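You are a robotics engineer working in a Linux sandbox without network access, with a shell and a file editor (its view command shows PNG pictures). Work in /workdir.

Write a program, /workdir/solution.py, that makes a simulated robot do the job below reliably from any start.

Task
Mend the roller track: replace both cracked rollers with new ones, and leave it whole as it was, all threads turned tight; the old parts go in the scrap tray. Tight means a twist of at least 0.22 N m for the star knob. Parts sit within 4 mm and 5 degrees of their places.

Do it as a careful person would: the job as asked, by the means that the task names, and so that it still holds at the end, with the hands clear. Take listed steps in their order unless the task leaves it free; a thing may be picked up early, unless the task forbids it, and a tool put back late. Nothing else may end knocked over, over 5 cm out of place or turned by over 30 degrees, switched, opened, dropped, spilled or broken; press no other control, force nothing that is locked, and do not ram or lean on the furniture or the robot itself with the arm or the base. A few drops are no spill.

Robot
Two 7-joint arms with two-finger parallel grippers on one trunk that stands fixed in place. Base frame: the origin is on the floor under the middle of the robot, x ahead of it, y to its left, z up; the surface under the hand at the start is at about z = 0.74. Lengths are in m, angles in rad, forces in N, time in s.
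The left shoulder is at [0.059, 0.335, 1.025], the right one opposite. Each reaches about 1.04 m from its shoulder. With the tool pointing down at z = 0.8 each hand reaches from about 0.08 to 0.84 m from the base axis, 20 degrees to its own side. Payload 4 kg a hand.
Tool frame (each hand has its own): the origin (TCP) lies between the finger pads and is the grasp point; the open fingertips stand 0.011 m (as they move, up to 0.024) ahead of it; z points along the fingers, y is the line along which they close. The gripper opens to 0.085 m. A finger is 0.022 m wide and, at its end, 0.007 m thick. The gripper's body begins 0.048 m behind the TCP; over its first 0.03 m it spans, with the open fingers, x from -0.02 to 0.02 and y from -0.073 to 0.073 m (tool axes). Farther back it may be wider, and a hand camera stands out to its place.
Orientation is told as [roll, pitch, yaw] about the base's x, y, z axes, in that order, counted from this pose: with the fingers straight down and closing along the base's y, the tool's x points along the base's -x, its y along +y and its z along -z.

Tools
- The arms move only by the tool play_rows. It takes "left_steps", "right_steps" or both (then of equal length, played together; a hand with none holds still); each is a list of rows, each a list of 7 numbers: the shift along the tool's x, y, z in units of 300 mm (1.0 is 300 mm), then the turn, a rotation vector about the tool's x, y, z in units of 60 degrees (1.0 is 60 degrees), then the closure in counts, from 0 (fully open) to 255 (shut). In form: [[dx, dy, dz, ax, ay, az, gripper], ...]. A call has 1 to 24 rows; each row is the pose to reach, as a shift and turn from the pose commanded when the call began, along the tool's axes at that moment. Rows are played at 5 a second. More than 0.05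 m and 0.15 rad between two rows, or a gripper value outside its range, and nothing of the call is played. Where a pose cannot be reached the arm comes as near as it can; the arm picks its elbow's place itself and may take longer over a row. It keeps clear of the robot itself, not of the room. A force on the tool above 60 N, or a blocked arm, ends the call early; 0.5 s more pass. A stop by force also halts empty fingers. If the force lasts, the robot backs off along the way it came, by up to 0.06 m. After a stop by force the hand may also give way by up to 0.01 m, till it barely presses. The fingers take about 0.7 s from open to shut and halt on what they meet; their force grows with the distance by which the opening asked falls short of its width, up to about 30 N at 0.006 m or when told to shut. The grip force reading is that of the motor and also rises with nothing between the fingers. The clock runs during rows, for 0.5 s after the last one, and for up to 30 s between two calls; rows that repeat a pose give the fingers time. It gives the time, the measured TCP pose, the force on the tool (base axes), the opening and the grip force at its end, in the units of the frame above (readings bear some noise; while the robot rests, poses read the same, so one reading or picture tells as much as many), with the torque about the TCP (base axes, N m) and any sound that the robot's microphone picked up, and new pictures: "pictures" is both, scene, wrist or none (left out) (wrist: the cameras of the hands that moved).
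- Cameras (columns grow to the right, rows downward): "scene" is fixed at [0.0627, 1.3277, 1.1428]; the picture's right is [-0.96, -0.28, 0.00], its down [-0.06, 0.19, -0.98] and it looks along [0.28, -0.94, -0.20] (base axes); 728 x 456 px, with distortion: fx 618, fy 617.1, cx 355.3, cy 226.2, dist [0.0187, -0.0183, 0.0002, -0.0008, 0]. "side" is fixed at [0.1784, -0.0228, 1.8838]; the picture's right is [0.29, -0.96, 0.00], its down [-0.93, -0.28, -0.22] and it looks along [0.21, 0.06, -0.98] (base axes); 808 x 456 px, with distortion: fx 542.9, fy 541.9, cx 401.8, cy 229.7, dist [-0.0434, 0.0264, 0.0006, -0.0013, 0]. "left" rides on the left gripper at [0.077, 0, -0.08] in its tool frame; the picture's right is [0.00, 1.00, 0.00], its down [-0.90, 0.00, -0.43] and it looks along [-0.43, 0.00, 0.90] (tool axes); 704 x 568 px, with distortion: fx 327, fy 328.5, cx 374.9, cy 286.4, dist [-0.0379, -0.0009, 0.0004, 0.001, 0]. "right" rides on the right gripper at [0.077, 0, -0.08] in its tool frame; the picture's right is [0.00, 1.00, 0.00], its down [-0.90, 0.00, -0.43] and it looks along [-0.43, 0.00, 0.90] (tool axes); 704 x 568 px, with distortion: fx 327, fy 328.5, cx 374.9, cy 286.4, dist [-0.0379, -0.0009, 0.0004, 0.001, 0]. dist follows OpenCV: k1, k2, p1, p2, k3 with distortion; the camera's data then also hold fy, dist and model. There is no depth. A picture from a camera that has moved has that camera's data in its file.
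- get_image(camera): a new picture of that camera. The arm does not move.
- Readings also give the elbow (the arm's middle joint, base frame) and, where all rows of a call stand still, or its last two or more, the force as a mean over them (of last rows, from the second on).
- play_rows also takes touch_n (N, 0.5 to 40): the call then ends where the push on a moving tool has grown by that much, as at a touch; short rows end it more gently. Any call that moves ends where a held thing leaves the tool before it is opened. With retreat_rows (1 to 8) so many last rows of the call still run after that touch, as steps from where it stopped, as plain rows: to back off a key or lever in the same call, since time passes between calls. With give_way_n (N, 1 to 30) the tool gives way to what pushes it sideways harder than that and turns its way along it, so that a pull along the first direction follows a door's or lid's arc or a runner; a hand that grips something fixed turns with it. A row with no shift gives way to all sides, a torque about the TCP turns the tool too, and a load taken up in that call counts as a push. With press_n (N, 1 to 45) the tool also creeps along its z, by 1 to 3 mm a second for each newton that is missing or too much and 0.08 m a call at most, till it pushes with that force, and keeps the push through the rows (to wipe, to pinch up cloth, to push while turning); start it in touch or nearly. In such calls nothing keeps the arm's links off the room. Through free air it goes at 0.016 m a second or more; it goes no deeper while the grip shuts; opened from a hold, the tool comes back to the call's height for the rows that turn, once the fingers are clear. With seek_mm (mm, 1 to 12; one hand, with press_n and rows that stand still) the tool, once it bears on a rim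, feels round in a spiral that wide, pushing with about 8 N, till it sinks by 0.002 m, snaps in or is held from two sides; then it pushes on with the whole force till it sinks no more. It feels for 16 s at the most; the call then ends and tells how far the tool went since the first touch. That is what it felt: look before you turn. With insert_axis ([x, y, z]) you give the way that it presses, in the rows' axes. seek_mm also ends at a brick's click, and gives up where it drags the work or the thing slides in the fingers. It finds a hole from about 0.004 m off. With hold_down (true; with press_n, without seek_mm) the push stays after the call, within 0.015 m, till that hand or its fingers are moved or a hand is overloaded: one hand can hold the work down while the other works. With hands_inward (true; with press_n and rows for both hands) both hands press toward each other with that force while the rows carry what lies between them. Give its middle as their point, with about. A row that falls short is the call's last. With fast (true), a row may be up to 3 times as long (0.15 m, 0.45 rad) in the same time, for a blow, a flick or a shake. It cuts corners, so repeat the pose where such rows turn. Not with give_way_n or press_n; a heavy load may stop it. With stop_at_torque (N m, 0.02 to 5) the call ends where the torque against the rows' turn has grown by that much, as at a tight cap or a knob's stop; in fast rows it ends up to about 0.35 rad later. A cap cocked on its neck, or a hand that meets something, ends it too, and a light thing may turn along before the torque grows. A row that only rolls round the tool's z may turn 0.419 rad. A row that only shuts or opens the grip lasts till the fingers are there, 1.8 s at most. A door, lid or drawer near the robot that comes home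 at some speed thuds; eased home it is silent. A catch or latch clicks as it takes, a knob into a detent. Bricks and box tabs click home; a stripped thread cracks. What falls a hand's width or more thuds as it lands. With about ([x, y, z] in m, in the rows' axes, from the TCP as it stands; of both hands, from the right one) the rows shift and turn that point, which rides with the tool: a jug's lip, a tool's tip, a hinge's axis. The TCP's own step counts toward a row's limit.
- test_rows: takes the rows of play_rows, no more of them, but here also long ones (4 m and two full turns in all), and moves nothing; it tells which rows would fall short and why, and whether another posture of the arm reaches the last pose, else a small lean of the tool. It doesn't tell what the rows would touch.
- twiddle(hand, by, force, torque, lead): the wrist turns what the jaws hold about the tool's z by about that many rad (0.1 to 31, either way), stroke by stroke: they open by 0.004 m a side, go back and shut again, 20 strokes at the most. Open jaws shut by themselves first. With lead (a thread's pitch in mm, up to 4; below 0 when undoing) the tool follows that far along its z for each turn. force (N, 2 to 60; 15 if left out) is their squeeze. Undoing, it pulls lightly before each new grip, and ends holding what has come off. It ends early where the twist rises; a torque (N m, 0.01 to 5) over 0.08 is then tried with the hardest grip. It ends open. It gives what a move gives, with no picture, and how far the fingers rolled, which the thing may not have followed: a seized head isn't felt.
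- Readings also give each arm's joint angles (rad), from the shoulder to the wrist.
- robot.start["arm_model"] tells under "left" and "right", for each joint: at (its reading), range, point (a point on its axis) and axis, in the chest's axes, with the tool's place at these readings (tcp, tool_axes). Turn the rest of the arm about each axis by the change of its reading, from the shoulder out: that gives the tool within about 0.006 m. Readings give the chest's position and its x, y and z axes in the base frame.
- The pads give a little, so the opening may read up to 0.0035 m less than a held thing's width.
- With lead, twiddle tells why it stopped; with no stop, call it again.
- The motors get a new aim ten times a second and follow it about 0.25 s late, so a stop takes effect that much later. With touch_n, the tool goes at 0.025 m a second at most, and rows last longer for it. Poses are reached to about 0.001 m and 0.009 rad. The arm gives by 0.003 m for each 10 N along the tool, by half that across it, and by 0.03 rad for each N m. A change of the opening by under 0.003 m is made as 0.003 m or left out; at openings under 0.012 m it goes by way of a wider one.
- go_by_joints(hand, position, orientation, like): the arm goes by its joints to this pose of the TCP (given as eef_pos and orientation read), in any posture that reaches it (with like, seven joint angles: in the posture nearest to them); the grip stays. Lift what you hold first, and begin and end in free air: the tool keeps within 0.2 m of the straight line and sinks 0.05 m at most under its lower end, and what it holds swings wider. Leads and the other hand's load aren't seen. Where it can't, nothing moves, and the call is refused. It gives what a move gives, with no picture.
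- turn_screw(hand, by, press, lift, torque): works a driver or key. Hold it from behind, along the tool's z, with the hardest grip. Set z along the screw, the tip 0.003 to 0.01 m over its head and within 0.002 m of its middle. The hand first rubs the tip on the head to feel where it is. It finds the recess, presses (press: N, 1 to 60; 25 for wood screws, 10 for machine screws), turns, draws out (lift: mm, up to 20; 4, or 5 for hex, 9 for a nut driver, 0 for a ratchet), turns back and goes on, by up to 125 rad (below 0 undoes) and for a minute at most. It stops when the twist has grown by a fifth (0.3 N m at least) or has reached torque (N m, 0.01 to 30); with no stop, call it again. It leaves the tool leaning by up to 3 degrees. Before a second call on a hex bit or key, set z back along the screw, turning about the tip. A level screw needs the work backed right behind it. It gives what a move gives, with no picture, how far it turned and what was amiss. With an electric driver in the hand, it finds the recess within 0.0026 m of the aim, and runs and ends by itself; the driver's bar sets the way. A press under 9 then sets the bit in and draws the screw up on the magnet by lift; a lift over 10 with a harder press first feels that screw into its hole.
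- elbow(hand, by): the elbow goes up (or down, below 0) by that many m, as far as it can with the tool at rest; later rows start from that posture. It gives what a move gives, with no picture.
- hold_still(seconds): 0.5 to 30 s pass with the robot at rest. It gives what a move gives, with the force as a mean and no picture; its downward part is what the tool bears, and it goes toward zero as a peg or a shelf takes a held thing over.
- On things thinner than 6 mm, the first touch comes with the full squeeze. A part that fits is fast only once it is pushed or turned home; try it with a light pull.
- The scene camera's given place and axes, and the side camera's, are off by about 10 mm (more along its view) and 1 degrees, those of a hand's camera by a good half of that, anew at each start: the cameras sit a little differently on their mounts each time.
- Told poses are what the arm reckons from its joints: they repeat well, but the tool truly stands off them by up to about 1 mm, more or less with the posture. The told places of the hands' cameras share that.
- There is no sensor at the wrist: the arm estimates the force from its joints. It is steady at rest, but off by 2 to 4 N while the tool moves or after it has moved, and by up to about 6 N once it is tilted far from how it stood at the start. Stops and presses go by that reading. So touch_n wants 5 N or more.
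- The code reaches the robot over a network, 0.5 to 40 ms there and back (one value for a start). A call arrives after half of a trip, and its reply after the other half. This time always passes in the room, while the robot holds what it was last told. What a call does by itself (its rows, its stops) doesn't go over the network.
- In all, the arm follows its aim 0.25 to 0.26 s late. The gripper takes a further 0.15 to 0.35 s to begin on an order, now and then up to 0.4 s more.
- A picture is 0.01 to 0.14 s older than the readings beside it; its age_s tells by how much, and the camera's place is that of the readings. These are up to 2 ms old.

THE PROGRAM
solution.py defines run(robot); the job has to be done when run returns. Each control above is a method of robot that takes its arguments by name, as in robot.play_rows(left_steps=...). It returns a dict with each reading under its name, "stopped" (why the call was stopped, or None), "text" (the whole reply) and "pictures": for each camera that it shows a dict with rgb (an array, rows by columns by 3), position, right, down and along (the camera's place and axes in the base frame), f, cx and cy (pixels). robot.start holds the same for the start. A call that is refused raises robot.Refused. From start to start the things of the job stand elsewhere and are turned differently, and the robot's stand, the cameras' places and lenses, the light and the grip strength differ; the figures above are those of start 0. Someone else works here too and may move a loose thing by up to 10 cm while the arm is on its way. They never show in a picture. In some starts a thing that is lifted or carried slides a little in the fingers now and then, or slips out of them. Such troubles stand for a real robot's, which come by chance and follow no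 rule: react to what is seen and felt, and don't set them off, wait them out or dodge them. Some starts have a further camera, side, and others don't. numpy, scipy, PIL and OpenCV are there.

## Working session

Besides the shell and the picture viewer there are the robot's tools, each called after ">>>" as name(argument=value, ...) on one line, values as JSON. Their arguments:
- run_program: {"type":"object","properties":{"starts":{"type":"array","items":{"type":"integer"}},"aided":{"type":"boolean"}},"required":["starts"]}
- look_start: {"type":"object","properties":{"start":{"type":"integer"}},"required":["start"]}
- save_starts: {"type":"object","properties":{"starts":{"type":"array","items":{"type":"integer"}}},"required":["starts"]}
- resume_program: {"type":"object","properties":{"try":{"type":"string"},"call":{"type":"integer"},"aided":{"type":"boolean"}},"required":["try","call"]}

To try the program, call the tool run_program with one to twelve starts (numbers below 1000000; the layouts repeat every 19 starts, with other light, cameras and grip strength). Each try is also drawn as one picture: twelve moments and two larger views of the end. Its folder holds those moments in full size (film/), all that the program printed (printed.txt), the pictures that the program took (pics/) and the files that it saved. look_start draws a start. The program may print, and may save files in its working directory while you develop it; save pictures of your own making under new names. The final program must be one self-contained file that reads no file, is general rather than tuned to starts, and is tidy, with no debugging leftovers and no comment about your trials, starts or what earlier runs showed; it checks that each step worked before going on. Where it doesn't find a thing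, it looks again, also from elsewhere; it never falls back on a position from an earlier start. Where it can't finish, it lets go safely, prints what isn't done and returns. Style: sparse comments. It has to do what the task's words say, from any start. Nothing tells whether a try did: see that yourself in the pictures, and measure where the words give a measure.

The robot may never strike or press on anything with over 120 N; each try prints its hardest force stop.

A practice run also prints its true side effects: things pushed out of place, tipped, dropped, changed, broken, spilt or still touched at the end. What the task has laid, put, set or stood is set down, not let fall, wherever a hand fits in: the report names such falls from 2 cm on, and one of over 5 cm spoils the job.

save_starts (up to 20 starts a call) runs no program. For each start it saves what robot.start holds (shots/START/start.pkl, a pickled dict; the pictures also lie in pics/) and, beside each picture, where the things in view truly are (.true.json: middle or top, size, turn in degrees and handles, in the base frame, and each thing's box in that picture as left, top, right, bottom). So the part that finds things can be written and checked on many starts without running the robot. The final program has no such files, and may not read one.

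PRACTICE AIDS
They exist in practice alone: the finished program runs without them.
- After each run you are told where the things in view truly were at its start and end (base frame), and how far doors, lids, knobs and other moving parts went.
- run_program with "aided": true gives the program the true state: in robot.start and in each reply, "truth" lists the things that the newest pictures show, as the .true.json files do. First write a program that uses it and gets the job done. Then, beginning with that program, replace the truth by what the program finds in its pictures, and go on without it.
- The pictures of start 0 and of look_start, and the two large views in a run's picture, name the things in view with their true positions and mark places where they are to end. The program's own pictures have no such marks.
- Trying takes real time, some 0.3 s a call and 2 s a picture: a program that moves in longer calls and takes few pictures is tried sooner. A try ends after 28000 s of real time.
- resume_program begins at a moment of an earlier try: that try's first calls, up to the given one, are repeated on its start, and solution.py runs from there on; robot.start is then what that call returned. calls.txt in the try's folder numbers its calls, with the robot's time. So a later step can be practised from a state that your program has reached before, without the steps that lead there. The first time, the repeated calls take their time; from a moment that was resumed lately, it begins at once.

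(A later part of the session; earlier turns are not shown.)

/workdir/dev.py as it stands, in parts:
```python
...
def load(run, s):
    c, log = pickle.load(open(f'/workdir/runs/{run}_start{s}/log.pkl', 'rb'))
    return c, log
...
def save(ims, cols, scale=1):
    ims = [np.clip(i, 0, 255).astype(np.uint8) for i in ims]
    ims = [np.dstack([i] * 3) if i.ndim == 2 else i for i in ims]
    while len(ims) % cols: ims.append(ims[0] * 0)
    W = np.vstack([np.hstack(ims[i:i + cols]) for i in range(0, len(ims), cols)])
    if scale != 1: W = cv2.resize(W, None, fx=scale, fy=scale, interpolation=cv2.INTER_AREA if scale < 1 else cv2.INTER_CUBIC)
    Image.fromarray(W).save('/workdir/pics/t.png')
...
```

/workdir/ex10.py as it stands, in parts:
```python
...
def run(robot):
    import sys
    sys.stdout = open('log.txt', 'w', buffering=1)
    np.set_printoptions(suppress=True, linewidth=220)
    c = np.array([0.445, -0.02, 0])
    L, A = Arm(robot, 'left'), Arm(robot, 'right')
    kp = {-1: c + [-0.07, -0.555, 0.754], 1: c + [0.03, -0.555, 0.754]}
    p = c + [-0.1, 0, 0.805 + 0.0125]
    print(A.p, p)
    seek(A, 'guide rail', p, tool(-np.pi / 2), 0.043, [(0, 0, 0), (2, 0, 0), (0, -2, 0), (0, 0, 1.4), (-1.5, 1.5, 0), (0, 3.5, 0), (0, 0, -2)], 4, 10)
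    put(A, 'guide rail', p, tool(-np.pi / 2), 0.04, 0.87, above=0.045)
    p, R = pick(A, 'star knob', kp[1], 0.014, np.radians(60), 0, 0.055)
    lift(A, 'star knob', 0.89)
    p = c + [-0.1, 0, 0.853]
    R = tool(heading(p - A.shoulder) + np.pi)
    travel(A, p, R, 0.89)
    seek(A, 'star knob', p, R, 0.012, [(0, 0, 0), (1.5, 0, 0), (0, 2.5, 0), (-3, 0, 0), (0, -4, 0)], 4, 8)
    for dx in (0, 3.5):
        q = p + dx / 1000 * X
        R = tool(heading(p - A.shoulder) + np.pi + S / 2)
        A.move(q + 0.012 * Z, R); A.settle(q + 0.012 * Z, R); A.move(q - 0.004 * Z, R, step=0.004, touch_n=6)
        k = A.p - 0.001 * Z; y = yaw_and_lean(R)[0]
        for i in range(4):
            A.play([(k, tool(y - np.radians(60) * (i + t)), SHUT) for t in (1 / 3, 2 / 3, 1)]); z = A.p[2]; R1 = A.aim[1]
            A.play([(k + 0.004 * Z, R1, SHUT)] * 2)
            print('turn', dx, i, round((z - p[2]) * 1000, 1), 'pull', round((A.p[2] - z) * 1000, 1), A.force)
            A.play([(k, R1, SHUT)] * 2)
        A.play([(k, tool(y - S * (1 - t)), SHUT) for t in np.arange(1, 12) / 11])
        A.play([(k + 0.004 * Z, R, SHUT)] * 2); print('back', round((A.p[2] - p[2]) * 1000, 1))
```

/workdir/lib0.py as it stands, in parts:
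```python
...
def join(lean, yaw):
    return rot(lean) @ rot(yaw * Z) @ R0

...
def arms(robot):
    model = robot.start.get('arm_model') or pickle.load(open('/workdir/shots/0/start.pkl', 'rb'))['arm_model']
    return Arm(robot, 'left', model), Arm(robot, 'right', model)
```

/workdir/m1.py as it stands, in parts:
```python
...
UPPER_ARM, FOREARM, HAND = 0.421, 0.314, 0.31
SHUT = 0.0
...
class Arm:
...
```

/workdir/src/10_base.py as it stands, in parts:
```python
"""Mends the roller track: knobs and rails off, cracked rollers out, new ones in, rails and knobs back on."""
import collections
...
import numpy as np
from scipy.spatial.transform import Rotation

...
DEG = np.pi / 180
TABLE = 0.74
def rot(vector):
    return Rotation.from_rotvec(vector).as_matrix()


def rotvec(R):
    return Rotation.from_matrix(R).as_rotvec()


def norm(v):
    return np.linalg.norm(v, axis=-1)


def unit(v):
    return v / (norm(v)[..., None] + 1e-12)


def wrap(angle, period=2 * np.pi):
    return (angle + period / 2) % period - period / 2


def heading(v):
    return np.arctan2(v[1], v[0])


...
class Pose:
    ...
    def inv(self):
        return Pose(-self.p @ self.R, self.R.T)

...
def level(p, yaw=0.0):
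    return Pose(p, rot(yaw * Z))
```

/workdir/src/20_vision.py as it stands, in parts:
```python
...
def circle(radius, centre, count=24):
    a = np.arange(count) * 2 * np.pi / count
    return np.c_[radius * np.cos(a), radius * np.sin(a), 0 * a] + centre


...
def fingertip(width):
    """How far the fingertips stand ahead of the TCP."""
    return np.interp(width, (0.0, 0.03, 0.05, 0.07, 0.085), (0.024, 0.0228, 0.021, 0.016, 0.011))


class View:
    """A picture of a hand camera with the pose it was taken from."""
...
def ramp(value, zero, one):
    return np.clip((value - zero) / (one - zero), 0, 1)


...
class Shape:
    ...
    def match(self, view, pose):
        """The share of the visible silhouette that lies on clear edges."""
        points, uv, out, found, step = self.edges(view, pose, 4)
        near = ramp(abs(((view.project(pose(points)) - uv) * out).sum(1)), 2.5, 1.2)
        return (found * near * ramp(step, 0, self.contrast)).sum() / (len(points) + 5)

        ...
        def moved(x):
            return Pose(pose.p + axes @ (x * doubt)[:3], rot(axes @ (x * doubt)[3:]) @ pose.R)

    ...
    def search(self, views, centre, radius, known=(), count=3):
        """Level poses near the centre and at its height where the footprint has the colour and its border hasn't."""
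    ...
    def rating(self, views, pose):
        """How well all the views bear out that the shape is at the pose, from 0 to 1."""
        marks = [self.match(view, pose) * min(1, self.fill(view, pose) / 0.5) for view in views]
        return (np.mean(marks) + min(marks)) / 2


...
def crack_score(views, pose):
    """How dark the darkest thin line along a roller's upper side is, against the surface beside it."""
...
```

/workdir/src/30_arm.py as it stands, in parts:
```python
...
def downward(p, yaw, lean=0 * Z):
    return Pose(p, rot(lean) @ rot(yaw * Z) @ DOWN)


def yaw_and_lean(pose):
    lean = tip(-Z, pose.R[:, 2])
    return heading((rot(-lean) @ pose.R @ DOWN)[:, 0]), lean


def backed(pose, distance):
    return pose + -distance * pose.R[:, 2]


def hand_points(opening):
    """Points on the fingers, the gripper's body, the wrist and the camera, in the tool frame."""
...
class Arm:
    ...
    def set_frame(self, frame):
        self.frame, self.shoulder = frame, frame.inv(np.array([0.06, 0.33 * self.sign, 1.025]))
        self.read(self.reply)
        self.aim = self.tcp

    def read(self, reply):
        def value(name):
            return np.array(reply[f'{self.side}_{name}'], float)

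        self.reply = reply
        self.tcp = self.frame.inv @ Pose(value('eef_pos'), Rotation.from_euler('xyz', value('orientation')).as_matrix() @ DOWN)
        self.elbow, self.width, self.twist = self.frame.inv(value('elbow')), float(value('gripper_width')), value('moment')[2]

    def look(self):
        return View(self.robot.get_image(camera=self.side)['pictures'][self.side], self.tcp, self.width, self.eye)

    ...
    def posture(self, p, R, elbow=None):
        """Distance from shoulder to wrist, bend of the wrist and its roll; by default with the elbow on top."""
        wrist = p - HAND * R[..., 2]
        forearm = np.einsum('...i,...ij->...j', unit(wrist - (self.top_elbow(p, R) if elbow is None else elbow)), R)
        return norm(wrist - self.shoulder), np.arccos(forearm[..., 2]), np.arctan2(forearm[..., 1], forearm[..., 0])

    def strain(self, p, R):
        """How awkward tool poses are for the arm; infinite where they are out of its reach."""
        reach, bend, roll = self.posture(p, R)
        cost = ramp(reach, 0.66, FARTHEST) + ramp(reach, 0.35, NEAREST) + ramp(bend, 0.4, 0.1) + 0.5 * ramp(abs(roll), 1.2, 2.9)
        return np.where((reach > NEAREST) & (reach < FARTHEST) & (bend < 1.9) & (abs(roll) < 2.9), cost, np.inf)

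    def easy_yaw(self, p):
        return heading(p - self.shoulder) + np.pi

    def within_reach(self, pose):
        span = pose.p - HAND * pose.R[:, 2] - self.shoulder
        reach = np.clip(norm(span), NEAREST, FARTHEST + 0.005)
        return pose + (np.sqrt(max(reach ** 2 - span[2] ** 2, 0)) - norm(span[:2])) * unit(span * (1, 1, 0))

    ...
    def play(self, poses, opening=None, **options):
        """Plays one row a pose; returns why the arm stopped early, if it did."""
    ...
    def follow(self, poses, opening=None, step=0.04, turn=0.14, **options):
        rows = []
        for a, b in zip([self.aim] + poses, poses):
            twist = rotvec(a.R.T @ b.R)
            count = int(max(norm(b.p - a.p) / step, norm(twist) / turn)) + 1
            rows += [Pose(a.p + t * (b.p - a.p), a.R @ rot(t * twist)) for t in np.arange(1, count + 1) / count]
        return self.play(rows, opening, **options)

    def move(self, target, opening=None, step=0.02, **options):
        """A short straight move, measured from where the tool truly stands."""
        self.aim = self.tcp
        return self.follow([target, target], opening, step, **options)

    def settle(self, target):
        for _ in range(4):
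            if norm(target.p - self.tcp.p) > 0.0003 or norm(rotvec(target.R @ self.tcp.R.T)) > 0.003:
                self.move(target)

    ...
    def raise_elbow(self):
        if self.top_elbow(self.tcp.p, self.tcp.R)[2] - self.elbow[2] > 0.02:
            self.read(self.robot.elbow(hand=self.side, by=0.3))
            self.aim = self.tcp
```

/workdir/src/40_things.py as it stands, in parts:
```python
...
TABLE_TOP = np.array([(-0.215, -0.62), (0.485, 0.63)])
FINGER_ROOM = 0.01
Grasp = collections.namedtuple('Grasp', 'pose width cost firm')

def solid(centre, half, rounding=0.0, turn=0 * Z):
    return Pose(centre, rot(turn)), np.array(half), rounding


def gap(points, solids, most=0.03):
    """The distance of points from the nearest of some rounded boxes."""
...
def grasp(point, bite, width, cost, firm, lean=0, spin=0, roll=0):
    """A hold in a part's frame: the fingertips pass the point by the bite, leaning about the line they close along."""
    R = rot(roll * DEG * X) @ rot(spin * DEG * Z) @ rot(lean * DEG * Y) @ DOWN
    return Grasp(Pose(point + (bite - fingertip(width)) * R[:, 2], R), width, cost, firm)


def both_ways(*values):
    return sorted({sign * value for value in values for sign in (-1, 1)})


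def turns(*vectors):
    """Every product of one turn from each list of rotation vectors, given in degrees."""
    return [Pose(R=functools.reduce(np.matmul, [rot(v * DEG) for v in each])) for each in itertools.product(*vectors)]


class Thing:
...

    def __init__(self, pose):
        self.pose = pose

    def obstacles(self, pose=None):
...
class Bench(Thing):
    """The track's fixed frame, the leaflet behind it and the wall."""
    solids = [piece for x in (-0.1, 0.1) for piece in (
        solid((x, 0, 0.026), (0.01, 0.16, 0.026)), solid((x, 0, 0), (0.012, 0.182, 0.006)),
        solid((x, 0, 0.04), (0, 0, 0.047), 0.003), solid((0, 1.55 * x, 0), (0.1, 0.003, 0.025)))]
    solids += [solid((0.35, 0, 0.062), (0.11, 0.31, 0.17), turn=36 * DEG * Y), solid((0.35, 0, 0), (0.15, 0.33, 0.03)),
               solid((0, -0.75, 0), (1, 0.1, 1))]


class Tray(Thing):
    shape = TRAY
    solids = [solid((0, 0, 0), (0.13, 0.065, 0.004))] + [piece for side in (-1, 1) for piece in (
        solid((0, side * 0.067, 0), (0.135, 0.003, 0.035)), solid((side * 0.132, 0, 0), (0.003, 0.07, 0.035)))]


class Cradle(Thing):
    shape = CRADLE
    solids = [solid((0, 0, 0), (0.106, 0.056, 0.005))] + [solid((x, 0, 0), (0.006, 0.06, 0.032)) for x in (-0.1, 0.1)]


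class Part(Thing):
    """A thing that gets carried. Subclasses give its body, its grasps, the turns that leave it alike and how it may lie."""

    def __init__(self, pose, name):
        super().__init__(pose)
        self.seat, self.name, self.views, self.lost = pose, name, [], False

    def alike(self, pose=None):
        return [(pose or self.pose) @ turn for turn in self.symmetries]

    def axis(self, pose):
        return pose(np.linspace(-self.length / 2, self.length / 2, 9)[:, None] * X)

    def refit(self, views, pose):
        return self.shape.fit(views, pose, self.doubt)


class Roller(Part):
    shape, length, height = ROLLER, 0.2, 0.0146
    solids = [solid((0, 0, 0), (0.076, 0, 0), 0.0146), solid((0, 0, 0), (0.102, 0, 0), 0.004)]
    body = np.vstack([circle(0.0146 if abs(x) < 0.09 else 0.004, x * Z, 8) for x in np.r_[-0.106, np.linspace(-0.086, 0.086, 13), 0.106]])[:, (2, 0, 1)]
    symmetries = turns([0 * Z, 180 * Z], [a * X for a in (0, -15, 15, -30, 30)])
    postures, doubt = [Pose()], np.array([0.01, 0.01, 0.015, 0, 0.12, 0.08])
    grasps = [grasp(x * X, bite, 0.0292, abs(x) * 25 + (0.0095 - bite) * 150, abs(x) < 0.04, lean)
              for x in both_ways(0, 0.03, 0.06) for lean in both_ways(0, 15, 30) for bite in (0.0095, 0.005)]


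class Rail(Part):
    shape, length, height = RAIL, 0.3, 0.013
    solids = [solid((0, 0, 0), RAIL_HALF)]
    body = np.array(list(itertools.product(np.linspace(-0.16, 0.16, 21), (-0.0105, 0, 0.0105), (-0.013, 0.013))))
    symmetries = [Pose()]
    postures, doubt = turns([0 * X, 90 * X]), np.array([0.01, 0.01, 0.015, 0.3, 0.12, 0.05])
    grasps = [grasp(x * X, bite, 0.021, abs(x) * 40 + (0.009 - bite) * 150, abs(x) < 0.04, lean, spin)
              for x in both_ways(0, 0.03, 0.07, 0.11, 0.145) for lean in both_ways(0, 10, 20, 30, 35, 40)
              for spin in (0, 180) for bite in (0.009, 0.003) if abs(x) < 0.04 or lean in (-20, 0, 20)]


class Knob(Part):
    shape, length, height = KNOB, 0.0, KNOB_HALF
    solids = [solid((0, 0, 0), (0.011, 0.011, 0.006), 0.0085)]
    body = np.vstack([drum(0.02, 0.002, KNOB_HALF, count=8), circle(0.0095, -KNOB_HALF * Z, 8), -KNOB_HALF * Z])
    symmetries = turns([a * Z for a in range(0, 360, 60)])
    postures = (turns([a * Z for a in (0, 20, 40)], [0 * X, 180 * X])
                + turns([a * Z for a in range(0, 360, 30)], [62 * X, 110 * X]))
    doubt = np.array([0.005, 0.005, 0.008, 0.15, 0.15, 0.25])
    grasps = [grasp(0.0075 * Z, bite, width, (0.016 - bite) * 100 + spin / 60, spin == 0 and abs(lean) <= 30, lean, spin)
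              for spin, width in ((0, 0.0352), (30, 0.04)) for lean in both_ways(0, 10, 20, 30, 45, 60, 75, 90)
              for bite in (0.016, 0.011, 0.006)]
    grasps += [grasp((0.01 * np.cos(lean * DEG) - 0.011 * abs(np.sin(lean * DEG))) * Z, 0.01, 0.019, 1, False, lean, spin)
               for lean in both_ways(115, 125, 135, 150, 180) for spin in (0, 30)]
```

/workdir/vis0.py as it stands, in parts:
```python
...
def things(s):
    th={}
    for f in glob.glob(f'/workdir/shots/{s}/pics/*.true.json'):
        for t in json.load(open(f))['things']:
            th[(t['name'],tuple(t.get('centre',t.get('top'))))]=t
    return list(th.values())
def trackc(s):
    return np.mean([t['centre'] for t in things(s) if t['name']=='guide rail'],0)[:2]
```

```bash
cd /workdir; python3 - <<'E'
s=open('src/40_things.py').read()
s=s.replace('''    """The track's fixed frame, the leaflet behind it and the wall."""''','''    """The track's fixed frame and the space of the leaflet behind it."""''')
s=s.replace(''', solid((0.35, 0, 0), (0.15, 0.33, 0.03)),
               solid((0, -0.75, 0), (1, 0.1, 1))]''',''', solid((0.35, 0, 0), (0.15, 0.33, 0.03))]''')
s=s.replace("FINGER_ROOM = 0.01\n","WALL_Y, FINGER_ROOM = -0.65, 0.01\n")
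s=s.replace("shape, length, height = ROLLER, 0.2, 0.0146","shape, length = ROLLER, 0.2").replace("shape, length, height = RAIL, 0.3, 0.013","shape, length = RAIL, 0.3").replace("shape, length, height = KNOB, 0.0, KNOB_HALF","shape, length = KNOB, 0.0")
s=s.replace('''        self.seat, self.name, self.views, self.lost = pose, name, [], False
''','''        self.seat, self.name, self.views, self.laid = pose, name, [], True
''').replace('''    def __init__(self, pose):
        self.pose = pose
''','''    def __init__(self, pose):
        self.pose, self.lost = pose, False
''')
s=s.replace('''    def axis(self, pose):
        return pose(np.linspace(-self.length / 2, self.length / 2, 9)[:, None] * X)

''','''    def axis(self, pose):
        return pose(np.linspace(-self.length / 2, self.length / 2, 9)[:, None] * X)

    def lowest(self, pose):
        return pose(self.body)[:, 2].min()

    def on_seat(self, within=0.0035):
        return min(norm(self.axis(pose) - self.axis(self.seat)).max() for pose in self.alike()) < within

''')
open('src/40_things.py','w').write(s)
E
cat > src/50_scene.py <<'E'


# ---------------------------------------------------------------- getting about and finding things

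LOOKOUTS = [np.array([x, y, 0.02]) for x in (-0.05, 0.2) for y in (-0.45, -0.25, 0, 0.25, 0.45) if x < 0.1 or y]


class Retry(Exception):
    """A step went wrong in a way that another look may mend."""


class Failed(Exception):
    pass


class Scene:
    def __init__(self, robot):
        self.robot, self.things = robot, [Bench(Pose())]
        self.arms = Arm(robot, 'left'), Arm(robot, 'right')

    def obstacles(self, without=None):
        return [piece for thing in self.things if thing is not without and not thing.lost for piece in thing.obstacles()]

    def rise(self, arm, poses, margin, floor, opening=0.0):
        """How far each tool pose must be raised for the hand and its load to clear everything."""
        points = hand_points(max(opening, arm.width))
        if arm.load:
            points = np.vstack([points, arm.hold(arm.load.body)])
        cloud, solids = np.array([pose(points) for pose in poses]), self.obstacles(arm.load)
        rise, tight = np.maximum(floor - cloud[..., 2].min(1), 0), np.ones(len(poses), bool)
        while tight.any():
            tight[tight] = gap(cloud[tight] + rise[tight, None, None] * Z, solids, 2 * margin).min(1) < margin
            rise += 0.004 * tight
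        return rise

    def check_grip(self, arm, stopped=None):
        if arm.load and (arm.grip(SHUT) if stopped else arm.width) < 0.012:
            arm.load.pose, arm.load.lost, arm.load = level((arm.tcp @ arm.hold).p), True, None
            arm.move(arm.tcp + 0.04 * Z)
            self.robot.hold_still(seconds=2)
            raise Retry('it slipped out')

    def route(self, arm, target, opening=None):
        """Takes the hand to the target, no higher over things than is safe."""
        for margin in (0.015, 0.03, 0.05) if arm.load else (0.028, 0.045, 0.06):
            path = [arm.within_reach(pose) for pose in arm.path(target)]
            rise = maximum_filter1d(self.rise(arm, path, margin, 0.03 + margin, opening or 0), 3)
            arm.aim = arm.tcp
            stopped = arm.follow([pose + up * Z for pose, up in zip(path, rise)] + [target], opening)
            self.check_grip(arm, stopped)
            arm.raise_elbow()
            if norm(arm.tcp.p - target.p) < 0.01 and norm(rotvec(arm.tcp.R.T @ target.R)) < 0.05:
                return
        raise Retry('the hand did not get there')

    def rest(self, arm):
        if not arm.resting:
            home = np.array([arm.shoulder[0] + 0.36, 0.45 * arm.sign, 0.34])
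            self.route(arm, downward(home, arm.easy_yaw(home)))
            arm.resting = True

    def travel(self, arm, target, opening=None):
        self.rest(self.arms[arm is self.arms[0]])
        self.route(arm, target, opening)

    def arm_near(self, point, arm=None):
        return arm if arm and arm.sign * point[1] > -0.2 else self.arms[int(point[1] < 0.05)]

    def view(self, arm, point, offset, yaw, lean=0 * Z):
        """A picture with the point at the offset in the tool frame; the hand leans further where reach demands it."""
        inward = unit(np.cross(Z, arm.shoulder - point))
        for extra in both_ways(0, *np.arange(1, 15) * 0.05):
            pose = downward(point, yaw, lean + extra * inward) @ Pose(-np.array(offset))
            pose += max(WALL_Y + 0.02 - pose(hand_points(OPEN))[:, 1].min(), 0) * Y
            pose += self.rise(arm, [pose], 0.028, 0.06, OPEN)[0] * Z
            if np.isfinite(arm.strain(pose.p, pose.R)) or abs(arm.posture(pose.p, pose.R)[0] - 0.5) < 0.19:
                break
        self.travel(arm, arm.within_reach(pose), OPEN)
        arm.play([arm.aim])
        return arm.look()

    def two_views(self, arm, point, distance, yaw=None, pitch=0.0):
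        yaw = arm.easy_yaw(point) + (0 if yaw is None else wrap(yaw - arm.easy_yaw(point), np.pi))
        across = rot(yaw * Z) @ Y
        sides = sorted((-1, 1), key=lambda side: side * across @ (arm.tcp.p - point))
        return [self.view(arm, point, (0.01, side * (0.06 + 0.15 * distance), distance), yaw, -pitch * across) for side in sides]

    def candidates(self, part, views, centre, radius):
        """Poses near the centre at which the views show such a part that isn't one of the others, best first."""
        others = [thing for thing in self.things if thing is not part and thing.shape is part.shape and not thing.lost]
        known, taken = [(thing.shape, thing.pose) for thing in others], [s for thing in others for s in thing.obstacles()]
        guesses = [guess for z in (0.016, 0.07) for guess in part.shape.search(views, np.r_[centre[:2], z], radius, known)]
        poses = [part.refit(views, guess @ posture) for guess in guesses for posture in part.postures]
        found = []
        for mark, pose in sorted(((part.shape.rating(views, pose), pose) for pose in poses), key=lambda pair: -pair[0]):
            on_table = (TABLE_TOP[0] < pose.p[:2]).all() and (pose.p[:2] < TABLE_TOP[1]).all() and -0.01 < part.lowest(pose) < 0.1
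            if on_table and mark > 0.3 and np.mean(gap(part.axis(pose), taken) < 0) < 0.3:
                found.append((mark, pose))
                taken += part.obstacles(pose)
        return found

    def sightings(self, part):
        """Places where the part may be, from ever wider looks."""
        near = part.pose.p
        if not part.lost:
            yield part.pose
        for centre in [np.r_[near[:2], 0.02]] + sorted(LOOKOUTS, key=lambda lookout: norm(lookout - near)):
            views = self.two_views(self.arm_near(centre), centre, 0.24)
            yield from (pose for _, pose in self.candidates(part, views, centre, 0.27)[:3])

    def locate(self, part, arm=None):
        """Measures the part's pose from two close views, searching for it where it isn't found."""
        for guess in self.sightings(part):
            for _ in range(3):
                arm = self.arm_near(guess.p, arm)
                views = self.two_views(arm, guess.p, 0.1, *((heading(guess.R[:, 0]), 0) if part.length else (None, 0.3)))
                pose = part.best_fit(views, guess)
                mark = part.shape.rating(views, pose)
                if mark < part.sure or part.lost:
                    mark, pose = max([(mark, pose)] + self.candidates(part, views, guess.p, 0.12), key=lambda pair: pair[0])
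                if mark > part.fair and norm(pose.p - guess.p) < 0.04:
                    part.pose, part.views, part.lost = pose + max(-part.lowest(pose), 0) * Z, views, False
                    return
                if mark < 0.35:
                    break
                guess = pose
        raise Failed(f'the {part.name} was not found')

    def locate_fixture(self, thing):
        """Finds the tray or the cradle."""
        for centre in [thing.pose.p] + sorted(LOOKOUTS, key=lambda lookout: norm(lookout - thing.pose.p)):
            views = self.two_views(self.arm_near(centre), centre, 0.24)
            for guess in thing.shape.search(views, centre * (1, 1, 0), 0.27):
                pose = thing.shape.fit(views, guess, np.array([0.01, 0.01, 0, 0, 0, 0.08]))
                if thing.shape.rating(views, pose) > thing.fair:
                    thing.pose, thing.lost = pose, False
                    return True
        return False

    def find_track(self):
        views = [View(self.robot.start['pictures'][arm.side], arm.tcp, arm.width, arm.eye) for arm in self.arms]
        self.things[0].lost = True
        for y in (0, -0.2, 0.2, None):
            for guess in BOTH_RAILS.search(views, 0.5 * X, 0.4, count=1):
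                fits = [BOTH_RAILS.fit([view], guess, np.array([0.01, 0.01, 0.005, 0.01, 0.01, 0.03])) for view in views]
                if max(BOTH_RAILS.rating([view], fit) for view, fit in zip(views, fits)) > 0.5:
                    for arm in self.arms:
                        arm.set_frame(arm.frame @ guess)
                    self.things[0].lost = False
                    return
            if y is not None:
                views = self.two_views(self.arm_near(y * Y), np.array([0.5, y, 0.06]), 0.28)
        raise Failed('the track was not found')

    def calibrate(self, arm):
        """Looks at the track from all sides to tie the arm and its camera to it; returns each roller's crack score."""
        inward, quarter = unit(np.cross(Z, arm.shoulder)), arm.sign * np.pi / 2
        views = [self.view(arm, np.array([x, y, 0.065]), (0.02, 0, distance), yaw, lean * inward) for x, y, distance, yaw, lean in (
            (0, 0, 0.19, 0, 0), (-0.1, 0.05, 0.11, quarter, 0), (0, -0.05, 0.14, quarter, 0.3),
            (0, 0, 0.19, np.pi, 0), (0.1, 0, 0.11, -quarter, 0), (-0.05, 0, 0.12, -quarter, 0.3))]
        track = calibrate(views, Pose())
        if np.median([BOTH_RAILS.match(view, track) for view in views]) < 0.6:
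            raise Failed('the track could not be measured')
        arm.set_frame(arm.frame @ track)
        return np.array([crack_score(views, track @ seat) for seat in ROLLER_SEATS])
E
cat > src/60_job.py <<'E'


# ---------------------------------------------------------------- handling

PITCH, THREAD, FLAT = 0.00125, 0.0075, 60 * DEG
Way = collections.namedtuple('Way', 'arm grasp start goal final')


class Job(Scene):
    def __init__(self, robot):
        super().__init__(robot)
        self.tray, self.booked = Tray(level(-0.33 * Y)), {}

    def strains(self, part, poses, usable=True):
        """The cost of each grasp with the part at each pose, by arm, grasp and pose; infinite where it can't be had."""
        turn = np.array([pose.R for pose in poses])
        R = turn @ np.array([g.pose.R for g in part.grasps])[:, None]
        p = np.einsum('kij,gj->gki', turn, [g.pose.p for g in part.grasps]) + [pose.p for pose in poses]
        lean = np.arccos(np.clip(-R[..., 2, 2], -1, 1))
        cost = np.array([np.where(arm.sign * p[..., 1] > -0.2, arm.strain(p, R), np.inf) for arm in self.arms])
        cost += np.where((lean < 67 * DEG) & np.reshape(usable, (-1, 1)), 2 * lean, np.inf)
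        solids = self.obstacles(part)
        for g, hold in enumerate(part.grasps):
            ks = np.flatnonzero(np.isfinite(cost[:, g]).any(0))
            points = hand_points(hold.width + FINGER_ROOM) @ R[g, ks].transpose(0, 2, 1) + p[g, ks, None]
            free = (points[..., 2].min(1) > 0.0025) & (points[..., 1].min(1) > WALL_Y)
            room = np.full(len(ks), -1.0)
            room[free] = gap(points[free], solids, 0.01).min(1)
            cost[:, g, ks] += np.where(room > -0.001, 3 * ramp(room, 0.006, -0.001) ** 2, np.inf)
        return cost + np.array([g.cost / 2 for g in part.grasps])[:, None]

    def spots(self, part):
        """Places on the table to lay the part, and how cramped each is."""
        solids = self.obstacles(part) + [s for other, pose in self.booked.items() if other is not part for s in other.obstacles(pose)]
        xs, ys = (np.arange(low, high, 0.02) for low, high in TABLE_TOP.T)
        places = np.array(list(itertools.product(xs, ys, [0.012], np.arange(0, 180, 15 if part.length else 180) * DEG)))
        along = np.c_[np.cos(places[:, 3]), np.sin(places[:, 3]), 0 * places[:, 3]]
        points = places[:, None, :3] + part.axis(Pose())[:, :1] * along[:, None]
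        edge = np.minimum(points[..., :2] - TABLE_TOP[0], TABLE_TOP[1] - points[..., :2]).min(-1)
        room = np.minimum(gap(points, solids, 0.15), edge - 0.025)
        cramp = 6 * np.exp(-room.min(1) / 0.04) + 6 * np.exp(-room / 0.04).mean(1) + 1.5 * norm(places[:, :3] - part.pose.p)
        tilts = [0] if part.length or part.pose.R[2, 2] > -0.1 else [62, 75, 88]
        variants = turns([a * Z for a in range(0, 360, 180 if part.length else 30)], [t * Y for t in tilts], [0 * Z, -30 * Z][:len(tilts)])
        poses, costs = [], []
        for arm in self.arms:
            reach = norm(places[:, :3] + HAND * Z - arm.shoulder)
            cost = np.where((room.min(1) > 0.028) & (arm.sign * places[:, 1] > -0.2) & (abs(reach - 0.51) < 0.18), cramp, np.inf)
            for _ in range(8):
                k = cost.argmin()
                if np.isfinite(cost[k]):
                    poses += [level(places[k, :3] * (1, 1, 0), places[k, 3]) @ variant for variant in variants]
                    costs += [cost[k]] * len(variants)
                    cost[norm(places[:, :2] - places[k, :2]) < 0.05] = np.inf
        return [pose + -part.lowest(pose) * Z for pose in poses], np.array(costs)

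    def via_table(self, part, onward, usable):
        """Spots and their costs, counting what it then takes to get the part on from there."""
        poses, cramp = self.spots(part)
        if not poses:
            raise Failed(f'there is no room to lay the {part.name} down')
        cost = self.strains(part, poses, usable | np.isfinite(onward).any(0))
        tilt = np.arccos(np.clip([pose.R[2, 2] for pose in poses], -1, 1))
        return poses, cost + cramp + np.where(tilt > 0.1, 6 * tilt, np.minimum((cost + onward[..., None]).min((0, 1)), 20))

    def turning(self, knob):
        """The arm and grasp that give the longest stroke on the knob's stud, and the angles that bound the stroke."""
        angles = np.arange(-180, 180, 5) * DEG
        cost = self.strains(knob, [level(knob.seat.p + THREAD * Z, a) for a in angles], [g.firm for g in knob.grasps])
        cost += np.array([0.4, 0])[:, None, None]
        counts = (50, 38, 26, 14)
        total = np.array([np.mean([np.roll(cost, -k, 2) for k in range(n + 1)], 0) + 120 / n for n in counts])
        n, a, g, k = np.unravel_index(total.argmin(), total.shape)
        if not np.isfinite(total.min()):
            raise Failed(f'the {knob.name} is out of reach')
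        return a, g, angles[k], angles[k] + counts[n] * 5 * DEG

    def only(self, part, a, g):
        cost = np.full((2, len(part.grasps), 1), np.inf)
        cost[a, g] = 0
        return cost

    def at_seat(self, part):
        if isinstance(part, Knob):
            a, g, _, high = part.turning
            return [level(part.seat.p + THREAD * Z, high)], self.only(part, a, g)
        poses = part.alike(part.seat)
        return poses, self.strains(part, poses, [g.firm for g in part.grasps])

    def in_tray(self, part):
        solids = self.obstacles(part)
        places = [self.tray.pose @ level((x, y, 0.0187)) for x in (0, -0.012, 0.012) for y in both_ways(0, 0.008, 0.016, 0.024, 0.032, 0.04)]
        places = [place for place in places if gap(part.axis(place), solids).min() > 0.0146] or places
        poses = [pose for place in places for pose in part.alike(place)]
        offsets = self.tray.pose.inv(np.array([pose.p for pose in poses]))
        return poses, self.strains(part, poses) + 40 * abs(abs(offsets[:, 1]) - 0.024) + 10 * abs(offsets[:, 0])

    def at_start(self, part):
        if isinstance(part, Knob) and part.on_stud():
            a, g, low, _ = part.turning
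            centre = np.r_[part.seat.p[:2], np.clip(part.pose.p[2], part.seat.p[2], part.seat.p[2] + THREAD)]
            return [level(centre, low + (heading(part.pose.R[:, 0]) - low) % FLAT)], self.only(part, a, g)
        return part.alike(), self.strains(part, part.alike())

    def way(self, part, destination, park):
        """The easiest arm, grasp and poses for taking the part to its destination, or else to a spot on the way."""
        (starts, start), (goals, goal) = self.at_start(part), destination(part)
        grip = start.min(2) + [[0 if part.views and part.views[0].eye is arm.eye else 0.5] for arm in self.arms]
        final = not park and np.isfinite(grip + goal.min(2)).any() and (part.length or part.pose.R[2, 2] > 0.9)
        if not final:
            goals, goal = self.via_table(part, goal.min(2), np.isfinite(grip).any(0))
        total = grip[..., None] + goal
        a, g, k = np.unravel_index(total.argmin(), total.shape)
        if np.isfinite(total[a, g, k]):
            return Way(self.arms[a], part.grasps[g], starts[start[a, g].argmin()], goals[k], final)
        return None

    def take(self, part, way):
        arm, grasp, part.pose = way.arm, way.grasp, way.start
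        tcp, solids = part.pose @ grasp.pose, self.obstacles(part)
        roomy = [extra for extra in (0.024, 0.017) if gap(tcp(hand_points(grasp.width + extra)), solids).min() > 0.004]
        opening = grasp.width + max(roomy + [FINGER_ROOM])
        self.travel(arm, backed(tcp, 0.05), opening)
        arm.play([arm.aim])
        view = arm.look()
        seen = part.refit(part.views + [view], part.pose)
        if part.shape.match(view, seen) < 0.45 or norm(seen.p - part.pose.p) > 0.007:
            raise Retry('it is not where it was seen')
        if not (isinstance(part, Knob) and part.on_stud()):
            part.pose = seen + max(-part.lowest(seen), 0) * Z
        tcp, part.laid = part.pose @ grasp.pose, False
        arm.settle(backed(tcp, 0.035))
        if not arm.move(tcp, step=0.005, touch_n=8):
            arm.settle(tcp)
        if norm(arm.tcp.p - tcp.p) > 0.004 or abs(arm.grip(SHUT) - grasp.width) > 0.0065:
            arm.grip(opening)
            arm.move(backed(tcp, 0.05))
            raise Retry('the grasp missed')
        arm.load, arm.hold = part, grasp.pose.inv

    def lift(self, arm):
        up = self.rise(arm, [arm.aim], 0.008, 0.015)[0]
        self.check_grip(arm, arm.follow([arm.aim + up * Z], step=0.012))

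    def lower(self, arm, goal):
        """Brings the load down on the goal till it touches; returns how far above the goal it stopped."""
        part, tcp = arm.load, goal @ arm.hold.inv
        up = self.rise(arm, [tcp], 0.005, 0.012)[0] * Z
        self.travel(arm, tcp + up)
        arm.settle(tcp + up)
        self.check_grip(arm)
        view = arm.look()
        seen = part.shape.fit([view], arm.tcp @ arm.hold, np.array([0.004, 0.0003, 0.002, 0, 0.05, 0.002]), arm.tcp.R)
        if part.shape.match(view, seen) > 0.6:
            arm.hold = arm.tcp.inv @ seen
            tcp = goal @ arm.hold.inv
            arm.settle(tcp + up)
        self.check_grip(arm, arm.move(tcp + -0.006 * Z, step=0.004, touch_n=6))
        return arm.tcp.p[2] - tcp.p[2]

    def feel_in(self, arm):
        """Feels round for the seat under a light push; returns how far the load sank."""
        height = arm.tcp.p[2]
        self.check_grip(arm, arm.play([arm.aim] * 2, press_n=9, seek_mm=4, insert_axis=(-Z @ arm.aim.R).tolist()))
        return height - arm.tcp.p[2]

    def seat(self, arm, goal):
        for _ in range(2):
            high = self.lower(arm, goal)
            for _ in range(3):
                if high > 0.004:
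                    high -= self.feel_in(arm)
            if high <= 0.004:
                return
            self.lift(arm)
        raise Retry('it did not go into its seat')

    def release(self, arm):
        part, arm.load = arm.load, None
        part.pose, part.laid = arm.tcp @ arm.hold, True
        arm.grip(arm.width + FINGER_ROOM)
        arm.move(backed(arm.tcp, 0.05))

    def stroke(self, arm, centre, hold, start, end, opening, pace=0.38, **options):
        """Shuts or opens the fingers at the start angle and swings the hand about the stud."""
        count = int(abs(end - start) / (pace if hold.R[2, 2] < -0.9999 else 0.13)) + 2
        return arm.play([level(centre, a) @ hold for a in np.linspace(start, end, count)], opening, **options)

    def on_thread(self, arm):
        """Whether the held knob stays put under a light pull."""
        aim, height = arm.aim, arm.tcp.p[2]
        self.check_grip(arm, arm.play([aim + 0.003 * Z] * 2))
        fast = arm.tcp.p[2] - height < 0.001
        if fast:
            arm.play([aim])
        return fast

    def unscrew(self, arm, knob):
        _, g, low, high = knob.turning
        hold, centre, angle = knob.grasps[g].pose, knob.pose.p, low + (heading(knob.pose.R[:, 0]) - low) % FLAT
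        knob.tight = False
        while centre[2] < knob.seat.p[2] + 2 * THREAD:
            self.stroke(arm, centre, hold, angle, high, SHUT)
            if not self.on_thread(arm):
                return
            step, angle = PITCH * (high - angle) / (2 * np.pi) * Z, low + (high - low) % FLAT
            self.stroke(arm, centre, hold, high, angle, 0.049)
            centre = centre + step
            arm.play([level(centre, angle) @ hold])
        raise Failed(f'the {knob.name} does not come off')

    def start_thread(self, arm, high):
        for _ in range(3):
            centre = (arm.tcp @ arm.hold).p - 0.001 * Z
            self.stroke(arm, centre, arm.hold.inv, high, high - FLAT, SHUT)
            if self.on_thread(arm):
                return
            self.stroke(arm, centre + 0.002 * Z, arm.hold.inv, high - FLAT, high, SHUT)
            self.feel_in(arm)
        raise Retry('the thread did not take')

    def turn_tight(self, arm, centre, hold, angle):
        """Turns on in small steps with a fresh grip; whether the twist then rose well above what is asked."""
        idle, twists = [], []
        for a in (angle + 0.03, angle):
            arm.play([level(centre, a) @ hold] * 3)
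            idle.append(arm.twist)
        width = arm.grip(SHUT)
        for step in range(1, 13):
            arm.play([level(centre, angle - 3 * DEG * step) @ hold] * 3)
            twists.append(arm.twist - np.mean(idle))
            if sum(twists[-3:]) > 3 * 0.55 or arm.width > width + 0.0008:
                return True
        return False

    def screw(self, arm, knob):
        _, g, low, high = knob.turning
        self.start_thread(arm, high)
        arm.load, hold, angle, turned, stopped = None, knob.grasps[g].pose, high - FLAT, FLAT, None
        while not knob.tight and turned * PITCH / (2 * np.pi) < 2 * THREAD:
            centre = knob.seat.p + max(THREAD - turned * PITCH / (2 * np.pi), 0) * Z
            start = high - (high - angle + 1e-6) % FLAT
            arm.grip(0.049)
            self.stroke(arm, centre, hold, angle, start, 0.049)
            if stopped:
                knob.tight, stopped = self.turn_tight(arm, centre, hold, start), None
            else:
                stopped = self.stroke(arm, centre, hold, start, low, SHUT, 0.19, stop_at_torque=0.35)
            middle = (low + high) / 2
            angle = middle + wrap(heading((arm.aim @ hold.inv).R[:, 0]) - middle)
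            turned += max(start - angle, 0.1)
        arm.grip(0.052)
        arm.move(backed(arm.tcp, 0.05))
        knob.pose, knob.laid = level(knob.seat.p, angle), True
        if not knob.tight:
            raise Retry('the knob did not come tight')

    def carry(self, part, way):
        screwed = isinstance(part, Knob) and part.on_stud()
        self.take(part, way)
        if screwed:
            self.unscrew(way.arm, part)
        self.lift(way.arm)
        if way.final:
            self.seat(way.arm, way.goal)
        else:
            self.lower(way.arm, way.goal)
        if way.final and isinstance(part, Knob):
            self.screw(way.arm, part)
        else:
            self.release(way.arm)

    def lay_aside(self, arm):
        """Lays whatever the hand holds on the table."""
        part = arm.load
        g = np.argmin([norm((arm.hold @ each.pose).p) + norm(rotvec(arm.hold.R @ each.pose.R)) for each in part.grasps])
        usable = np.arange(len(part.grasps)) == g
        poses, cost = self.via_table(part, np.full((2, len(usable)), np.inf), usable)
        self.lift(arm)
        self.lower(arm, poses[cost[self.arms.index(arm), g].argmin()])
        self.release(arm)

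    def bring(self, part, destination, arrived, park=False):
        """Gets the part to its destination, looking for it again and going on if it slips or is moved."""
        part.views = []
        for _ in range(25):
            try:
                for arm in self.arms:
                    if arm.load:
                        self.lay_aside(arm)
                if part.views and arrived(part):
                    return
                way = None if part.lost else self.way(part, destination, park)
                if not part.views or way and way.arm.eye is not part.views[0].eye:
                    self.locate(part, way and way.arm)
                elif way:
                    self.carry(part, way)
                    self.locate(part, way.arm)
                else:
                    raise Failed(f'the {part.name} lies where no hand can take it')
            except Retry:
                part.views = []
        raise Failed(f'the {part.name} could not be placed')

    def park(self, part):
        def aside(part):
            fixtures = self.things[0].obstacles() + self.tray.obstacles()
            return part.lowest(part.pose) < 0.008 and gap(part.pose(part.body), fixtures).min() > 0.01 and abs(part.pose.p[1]) > 0.2

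        self.bring(part, self.at_seat, aside, park=True)
        self.booked.pop(part, None)

    def scrap(self, part):
        def inside(part):
            if part.laid and part.pose.p[2] < 0.035 and not self.locate_fixture(self.tray):
                raise Failed('the scrap tray was not found')
            return part.laid and (abs(self.tray.pose.inv(part.axis(part.pose))) < (0.13, 0.06, 0.035)).all()

        self.bring(part, self.in_tray, inside)

    def fit(self, part):
        self.bring(part, self.at_seat, lambda part: part.laid and part.on_seat() and getattr(part, 'tight', True))

    def survey(self):
        self.find_track()
        rollers = [Roller(seat, 'cracked roller') for seat in ROLLER_SEATS]
        self.rails = [Rail(seat, 'rail') for seat in RAIL_SEATS]
        self.knobs = [Knob(seat, 'star knob') for seat in KNOB_SEATS]
        cradle = Cradle(level(0.33 * Y))
        cradle.lost = self.tray.lost = True
        self.things += rollers + self.rails + self.knobs + [self.tray, cradle]
        cracks = self.calibrate(self.arms[0])
        self.locate_fixture(cradle)
        self.spares = []
        for _ in range(2):
            self.spares.append(Roller(cradle.pose, 'new roller'))
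            self.spares[-1].lost = True
            self.locate(self.spares[-1])
            self.things.append(self.spares[-1])
        cracks += self.calibrate(self.arms[1])
        if not self.locate_fixture(self.tray):
            raise Failed('the scrap tray was not found')
        order = np.argsort(-cracks)
        if cracks[order[1]] < 1.5 * cracks[order[2]]:
            raise Failed('the cracked rollers could not be told from the sound ones')
        self.cracked = [rollers[k] for k in sorted(order[:2])]
        for spare, old in zip(self.spares, self.cracked):
            spare.seat = old.seat
        for knob in self.knobs:
            knob.turning = self.turning(knob)
        for rail in self.rails[::-1]:
            way = self.way(rail, self.at_seat, True)
            if way:
                self.booked[rail] = way.goal

    def steps(self):
        return [('take the knobs off', self.park, self.knobs[::-1]), ('take the rails off', self.park, self.rails[::-1]),
                ('put the cracked rollers in the scrap tray', self.scrap, self.cracked), ('fit the new rollers', self.fit, self.spares),
                ('put the rails back', self.fit, self.rails), ('turn the knobs tight', self.fit, self.knobs)]


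def run(robot):
    job = Job(robot)
    job.survey()
    for _, action, parts in job.steps():
        for part in parts:
            action(part)
    for arm in job.arms:
        job.rest(arm)
E
python3 - <<'E'
s=open('/workdir/src/40_things.py').read()
s=s.replace('''        return self.shape.fit(views, pose, self.doubt)
''','''        return self.shape.fit(views, pose, self.doubt)

    def best_fit(self, views, pose):
        return self.refit(views, pose)
''')
s=s.replace("    shape = TRAY\n","    shape, fair = TRAY, 0.5\n").replace("    shape = CRADLE\n","    shape, fair = CRADLE, 0.3\n")
s=s.replace('''and how it may lie."""
''','''and how it may lie."""
    fair, sure = 0.55, 0.75
''')
s+='''    tight, turning = True, None

    def on_stud(self):
        return (abs(self.pose.p - self.seat.p - 0.004 * Z) < (0.004, 0.004, 0.009)).all() and self.pose.R[2, 2] > 0.95

    def best_fit(self, views, pose):
        fits = [self.refit(views, pose @ spin) for spin in turns([a * Z for a in (0, 20, -20)])]
        return max(fits, key=lambda fit: self.shape.rating(views, fit))
'''
open('/workdir/src/40_things.py','w').write(s)
s=open('/workdir/src/50_scene.py').read()
s=s.replace("for extra in both_ways(0, *np.arange(1, 15) * 0.05):","for extra in sorted(np.arange(-14, 15) * 0.05, key=abs):")
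s=s.replace("            if np.isfinite(arm.strain(pose.p, pose.R)) or abs(arm.posture(pose.p, pose.R)[0] - 0.5) < 0.19:","            if NEAREST + 0.02 < arm.posture(pose.p, pose.R)[0] < FARTHEST - 0.01:")
open('/workdir/src/50_scene.py','w').write(s)
E
sed -i 's/^from scipy.spatial.transform import Rotation$/from scipy.ndimage import maximum_filter1d\nfrom scipy.spatial.transform import Rotation/' src/10_base.py
cat > t12.py <<'E'
exec(open('/workdir/dev.py').read())
from vis0 import things, trackc
class Fake:
    pass
def setup(s):
    r=Fake(); r.start=pickle.load(open(f'/workdir/shots/{s}/start.pkl','rb')); J=Job(r); c=np.r_[trackc(s),TABLE]
    for a in J.arms: a.set_frame(level(c))
    T=things(s); P=lambda t,z=None,off=90: level(np.r_[(t['centre']-c)[:2],t['centre'][2]-TABLE if z is None else z],(t['yaw']+off)*DEG)
    rollers=[Roller(k,'cracked') for k in ROLLER_SEATS]; J.rails=[Rail(k,'rail') for k in RAIL_SEATS]; J.knobs=[Knob(k,'knob') for k in KNOB_SEATS]
    J.tray.pose=level((0,-.31,0)); cr=Cradle(P([t for t in T if t['name']=='roller cradle'][0],0))
    J.spares=[Roller(P(t),'new') for t in T if t['name']=='roller' and t['centre'][2]<.775]
    J.cracked=[rollers[1],rollers[4]]
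    for a,b in zip(J.spares,J.cracked): a.seat=b.seat
    J.things+=rollers+J.rails+J.knobs+[J.tray,cr]+J.spares
    return J
def desc(J,part,w):
    if not w: return 'NONE'
    lean=lambda p:round(norm(yaw_and_lean(p@w.grasp.pose)[1])/DEG)
    return f"{w.arm.side[0]} off {(w.grasp.pose(fingertip(w.grasp.width)*Z)*1000).round()} lean {lean(w.start)}/{lean(w.goal)} to {w.goal.p.round(2)[:2]} {heading(w.goal.R[:,0])/DEG:.0f}{'F' if w.final else ''}"
def plot(J):
    im=np.full((190,330,3),90,np.uint8); f=lambda p:np.int32(np.c_[165-p[:,1]*250,130-p[:,0]*250]*8)
    cv2.fillConvexPoly(im,cv2.convexHull(f(box((.35,.625,0),(.135,.005,0)))),(170,170,170),shift=3)
    for t in J.things:
        for pose,half,r in t.obstacles(): cv2.fillConvexPoly(im,cv2.convexHull(f(pose(box(half+r)))),{Bench:(120,120,120),Tray:(200,30,30),Cradle:(150,140,90),Roller:(255,255,220),Rail:(40,70,220),Knob:(0,0,0)}[type(t)],shift=3)
    for a in J.arms: cv2.circle(im,tuple((f(a.shoulder[None])[0]//8).tolist()),int(.7*250),(0,255,0))
    return im
if __name__=='__main__':
  ims=[]
  for s in map(int,sys.argv[1:]):
    J=setup(s); t0=time.time()
    for k in J.knobs: k.turning=J.turning(k)
    print(s,[(k.turning[0].item(),round(norm(yaw_and_lean(k.grasps[k.turning[1]].pose)[1])/DEG),round((k.turning[3]-k.turning[2])/DEG)) for k in J.knobs])
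    for r in J.rails[::-1]:
        w=J.way(r,J.at_seat,True)
        if w: J.booked[r]=w.goal
    out=[]
    for p in J.knobs[::-1]+J.rails[::-1]:
        w=J.way(p,J.at_seat,True); out.append(desc(J,p,w)); J.booked.pop(p,None)
        if w: p.pose=w.goal
    ims.append(plot(J))
    for p,d in [(p,J.in_tray) for p in J.cracked]+[(p,J.at_seat) for p in J.spares+J.rails+J.knobs]:
        w=J.way(p,d,False); out.append(desc(J,p,w))
        if w: p.pose=w.goal
    if len(sys.argv)<6: print('\n'.join('    '+o for o in out),round(time.time()-t0,1))
    else: print('   ',''.join(o[0] for o in out),[o for o in out[4:] if not o.endswith('F') or 'lean 0/0' not in o])
  save(ims,5)
E
python3 t12.py 0 16
```

```text
0 [(1, 0, 250), (1, 0, 250)]
    r off [ 0.  0. -8.] lean 0/0 to [ 0.2 -0.4] 120
    r off [ 0.  0. -8.] lean 0/0 to [-0.12 -0.5 ] 90
    r off [ 0.  0. -9.] lean 0/0 to [ 0.14 -0.5 ] 0
    l off [ 0.  0. -9.] lean 0/0 to [0.24 0.46] -165
    r off [  0.   0. -10.] lean 0/0 to [ 0.   -0.33] 180F
    r off [  0.   0. -10.] lean 0/0 to [ 0.   -0.29] 180F
    l off [  0.   0. -10.] lean 0/0 to [ 0.   -0.08] 180F
    l off [  0.   0. -10.] lean 0/0 to [0.   0.08] 180F
    l off [ 0.  0. -9.] lean 0/0 to [-0.1  0. ] 90F
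    r off [ 0.  0. -9.] lean 0/0 to [0.1 0. ] 90F
    r off [ 0.  0. -8.] lean 0/0 to [-0.1  0. ] -10F
    r off [ 0.  0. -8.] lean 0/0 to [0.1 0. ] -20F 6.2
16 [(1, 0, 250), (1, 30, 70)]
    r off [-8.  0. -6.] lean 30/30 to [-0.14 -0.44] 90
    r off [ 0.  0. -8.] lean 0/0 to [-0.14 -0.52] 120
    l off [-1.  0. -3.] lean 30/30 to [0.06 0.5 ] 180
    r off [ 0.  0. -9.] lean 0/0 to [ 0.08 -0.48] 0
    r off [  0.   0. -10.] lean 0/0 to [ 0.   -0.33] 180F
    r off [-2.  0. -9.] lean 15/15 to [ 0.   -0.29] 180F
    l off [  0.   0. -10.] lean 0/0 to [ 0.   -0.08] 180F
    l off [ 0.  0. -5.] lean 15/0 to [0.   0.08] 180F
    r off [ 0.  0. -9.] lean 0/0 to [-0.1  0. ] 90F
    l off [-1.  0. -3.] lean 30/30 to [0.1 0. ] 90F
    r off [ 0.  0. -8.] lean 0/0 to [-0.1  0. ] -20F
    r off [-8.  0. -6.] lean 30/30 to [0.1 0. ] -115F 6.1
```

```bash
cd /workdir; python3 t12.py 0 1 2 3 4 5 6 7 8 9 10 11 12 13 14 15 16 17 18
```

```text
0 [(1, 0, 250), (1, 0, 250)]
    rrrlrrlllrrr []
1 [(1, 0, 250), (1, 0, 250)]
    rrrlrrlllrrr []
2 [(1, 0, 250), (1, 0, 250)]
    rrrlrrlllrrr []
3 [(1, 0, 250), (0, 0, 250)]
    lrrlrrlllrrl ['l off [-29.   0.  -5.] lean 15/15 to [0.   0.08] 180F', 'r off [ 2. -0. -9.] lean 10/10 to [0.1 0. ] 90F']
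4 [(1, 0, 250), (0, 0, 250)]
    lrrlrrlllrrl ['r off [ 2. -0. -9.] lean 10/10 to [0.1 0. ] 90F']
5 [(1, 0, 250), (1, 0, 250)]
    rrrlrrlllrrr []
6 [(1, 0, 250), (1, 0, 250)]
    rrrrrrllrrrr []
7 [(1, 0, 250), (1, 0, 250)]
    rrrlrrlllrrr []
8 [(1, 0, 250), (0, 0, 250)]
    lrrlrrlllrrl []
9 [(1, 0, 250), (1, 0, 250)]
    rrlrrrllrlrr ['l off [ 0.  0. -5.] lean 15/0 to [ 0.   -0.08] 180F', 'l off [-29.   0.  -5.] lean 15/15 to [0.   0.08] 180F']
10 [(1, 0, 250), (0, 0, 250)]
    lrrlrrlllrrl []
11 [(1, 0, 250), (0, 0, 250)]
    lrrlrrlllrrl ['r off [ 2. -0. -9.] lean 10/10 to [0.1 0. ] 90F']
12 [(1, 0, 250), (0, 0, 250)]
    lrrlrrlllrrl []
13 [(1, 0, 250), (1, 0, 250)]
    rrlrrrllrlrr []
14 [(1, 0, 250), (1, 0, 250)]
    rrlrrrllrlrr ['l off [-29.   0.  -5.] lean 15/15 to [ 0.   -0.08] 180F', 'l off [ 2.  0. -9.] lean 15/15 to [0.   0.08] 180F']
15 [(1, 0, 250), (1, 0, 250)]
    rrlrrrllrlrr []
16 [(1, 0, 250), (1, 30, 70)]
    rrlrrrllrlrr ['r off [-2.  0. -9.] lean 15/15 to [ 0.   -0.29] 180F', 'l off [ 0.  0. -5.] lean 15/0 to [0.   0.08] 180F', 'l off [-1.  0. -3.] lean 30/30 to [0.1 0. ] 90F', 'r off [-8.  0. -6.] lean 30/30 to [0.1 0. ] -115F']
17 [(1, 0, 250), (1, 0, 250)]
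    rrrlrrlllrrr []
18 [(1, 0, 250), (1, 0, 250)]
    rrrlrrlllrrr []
```

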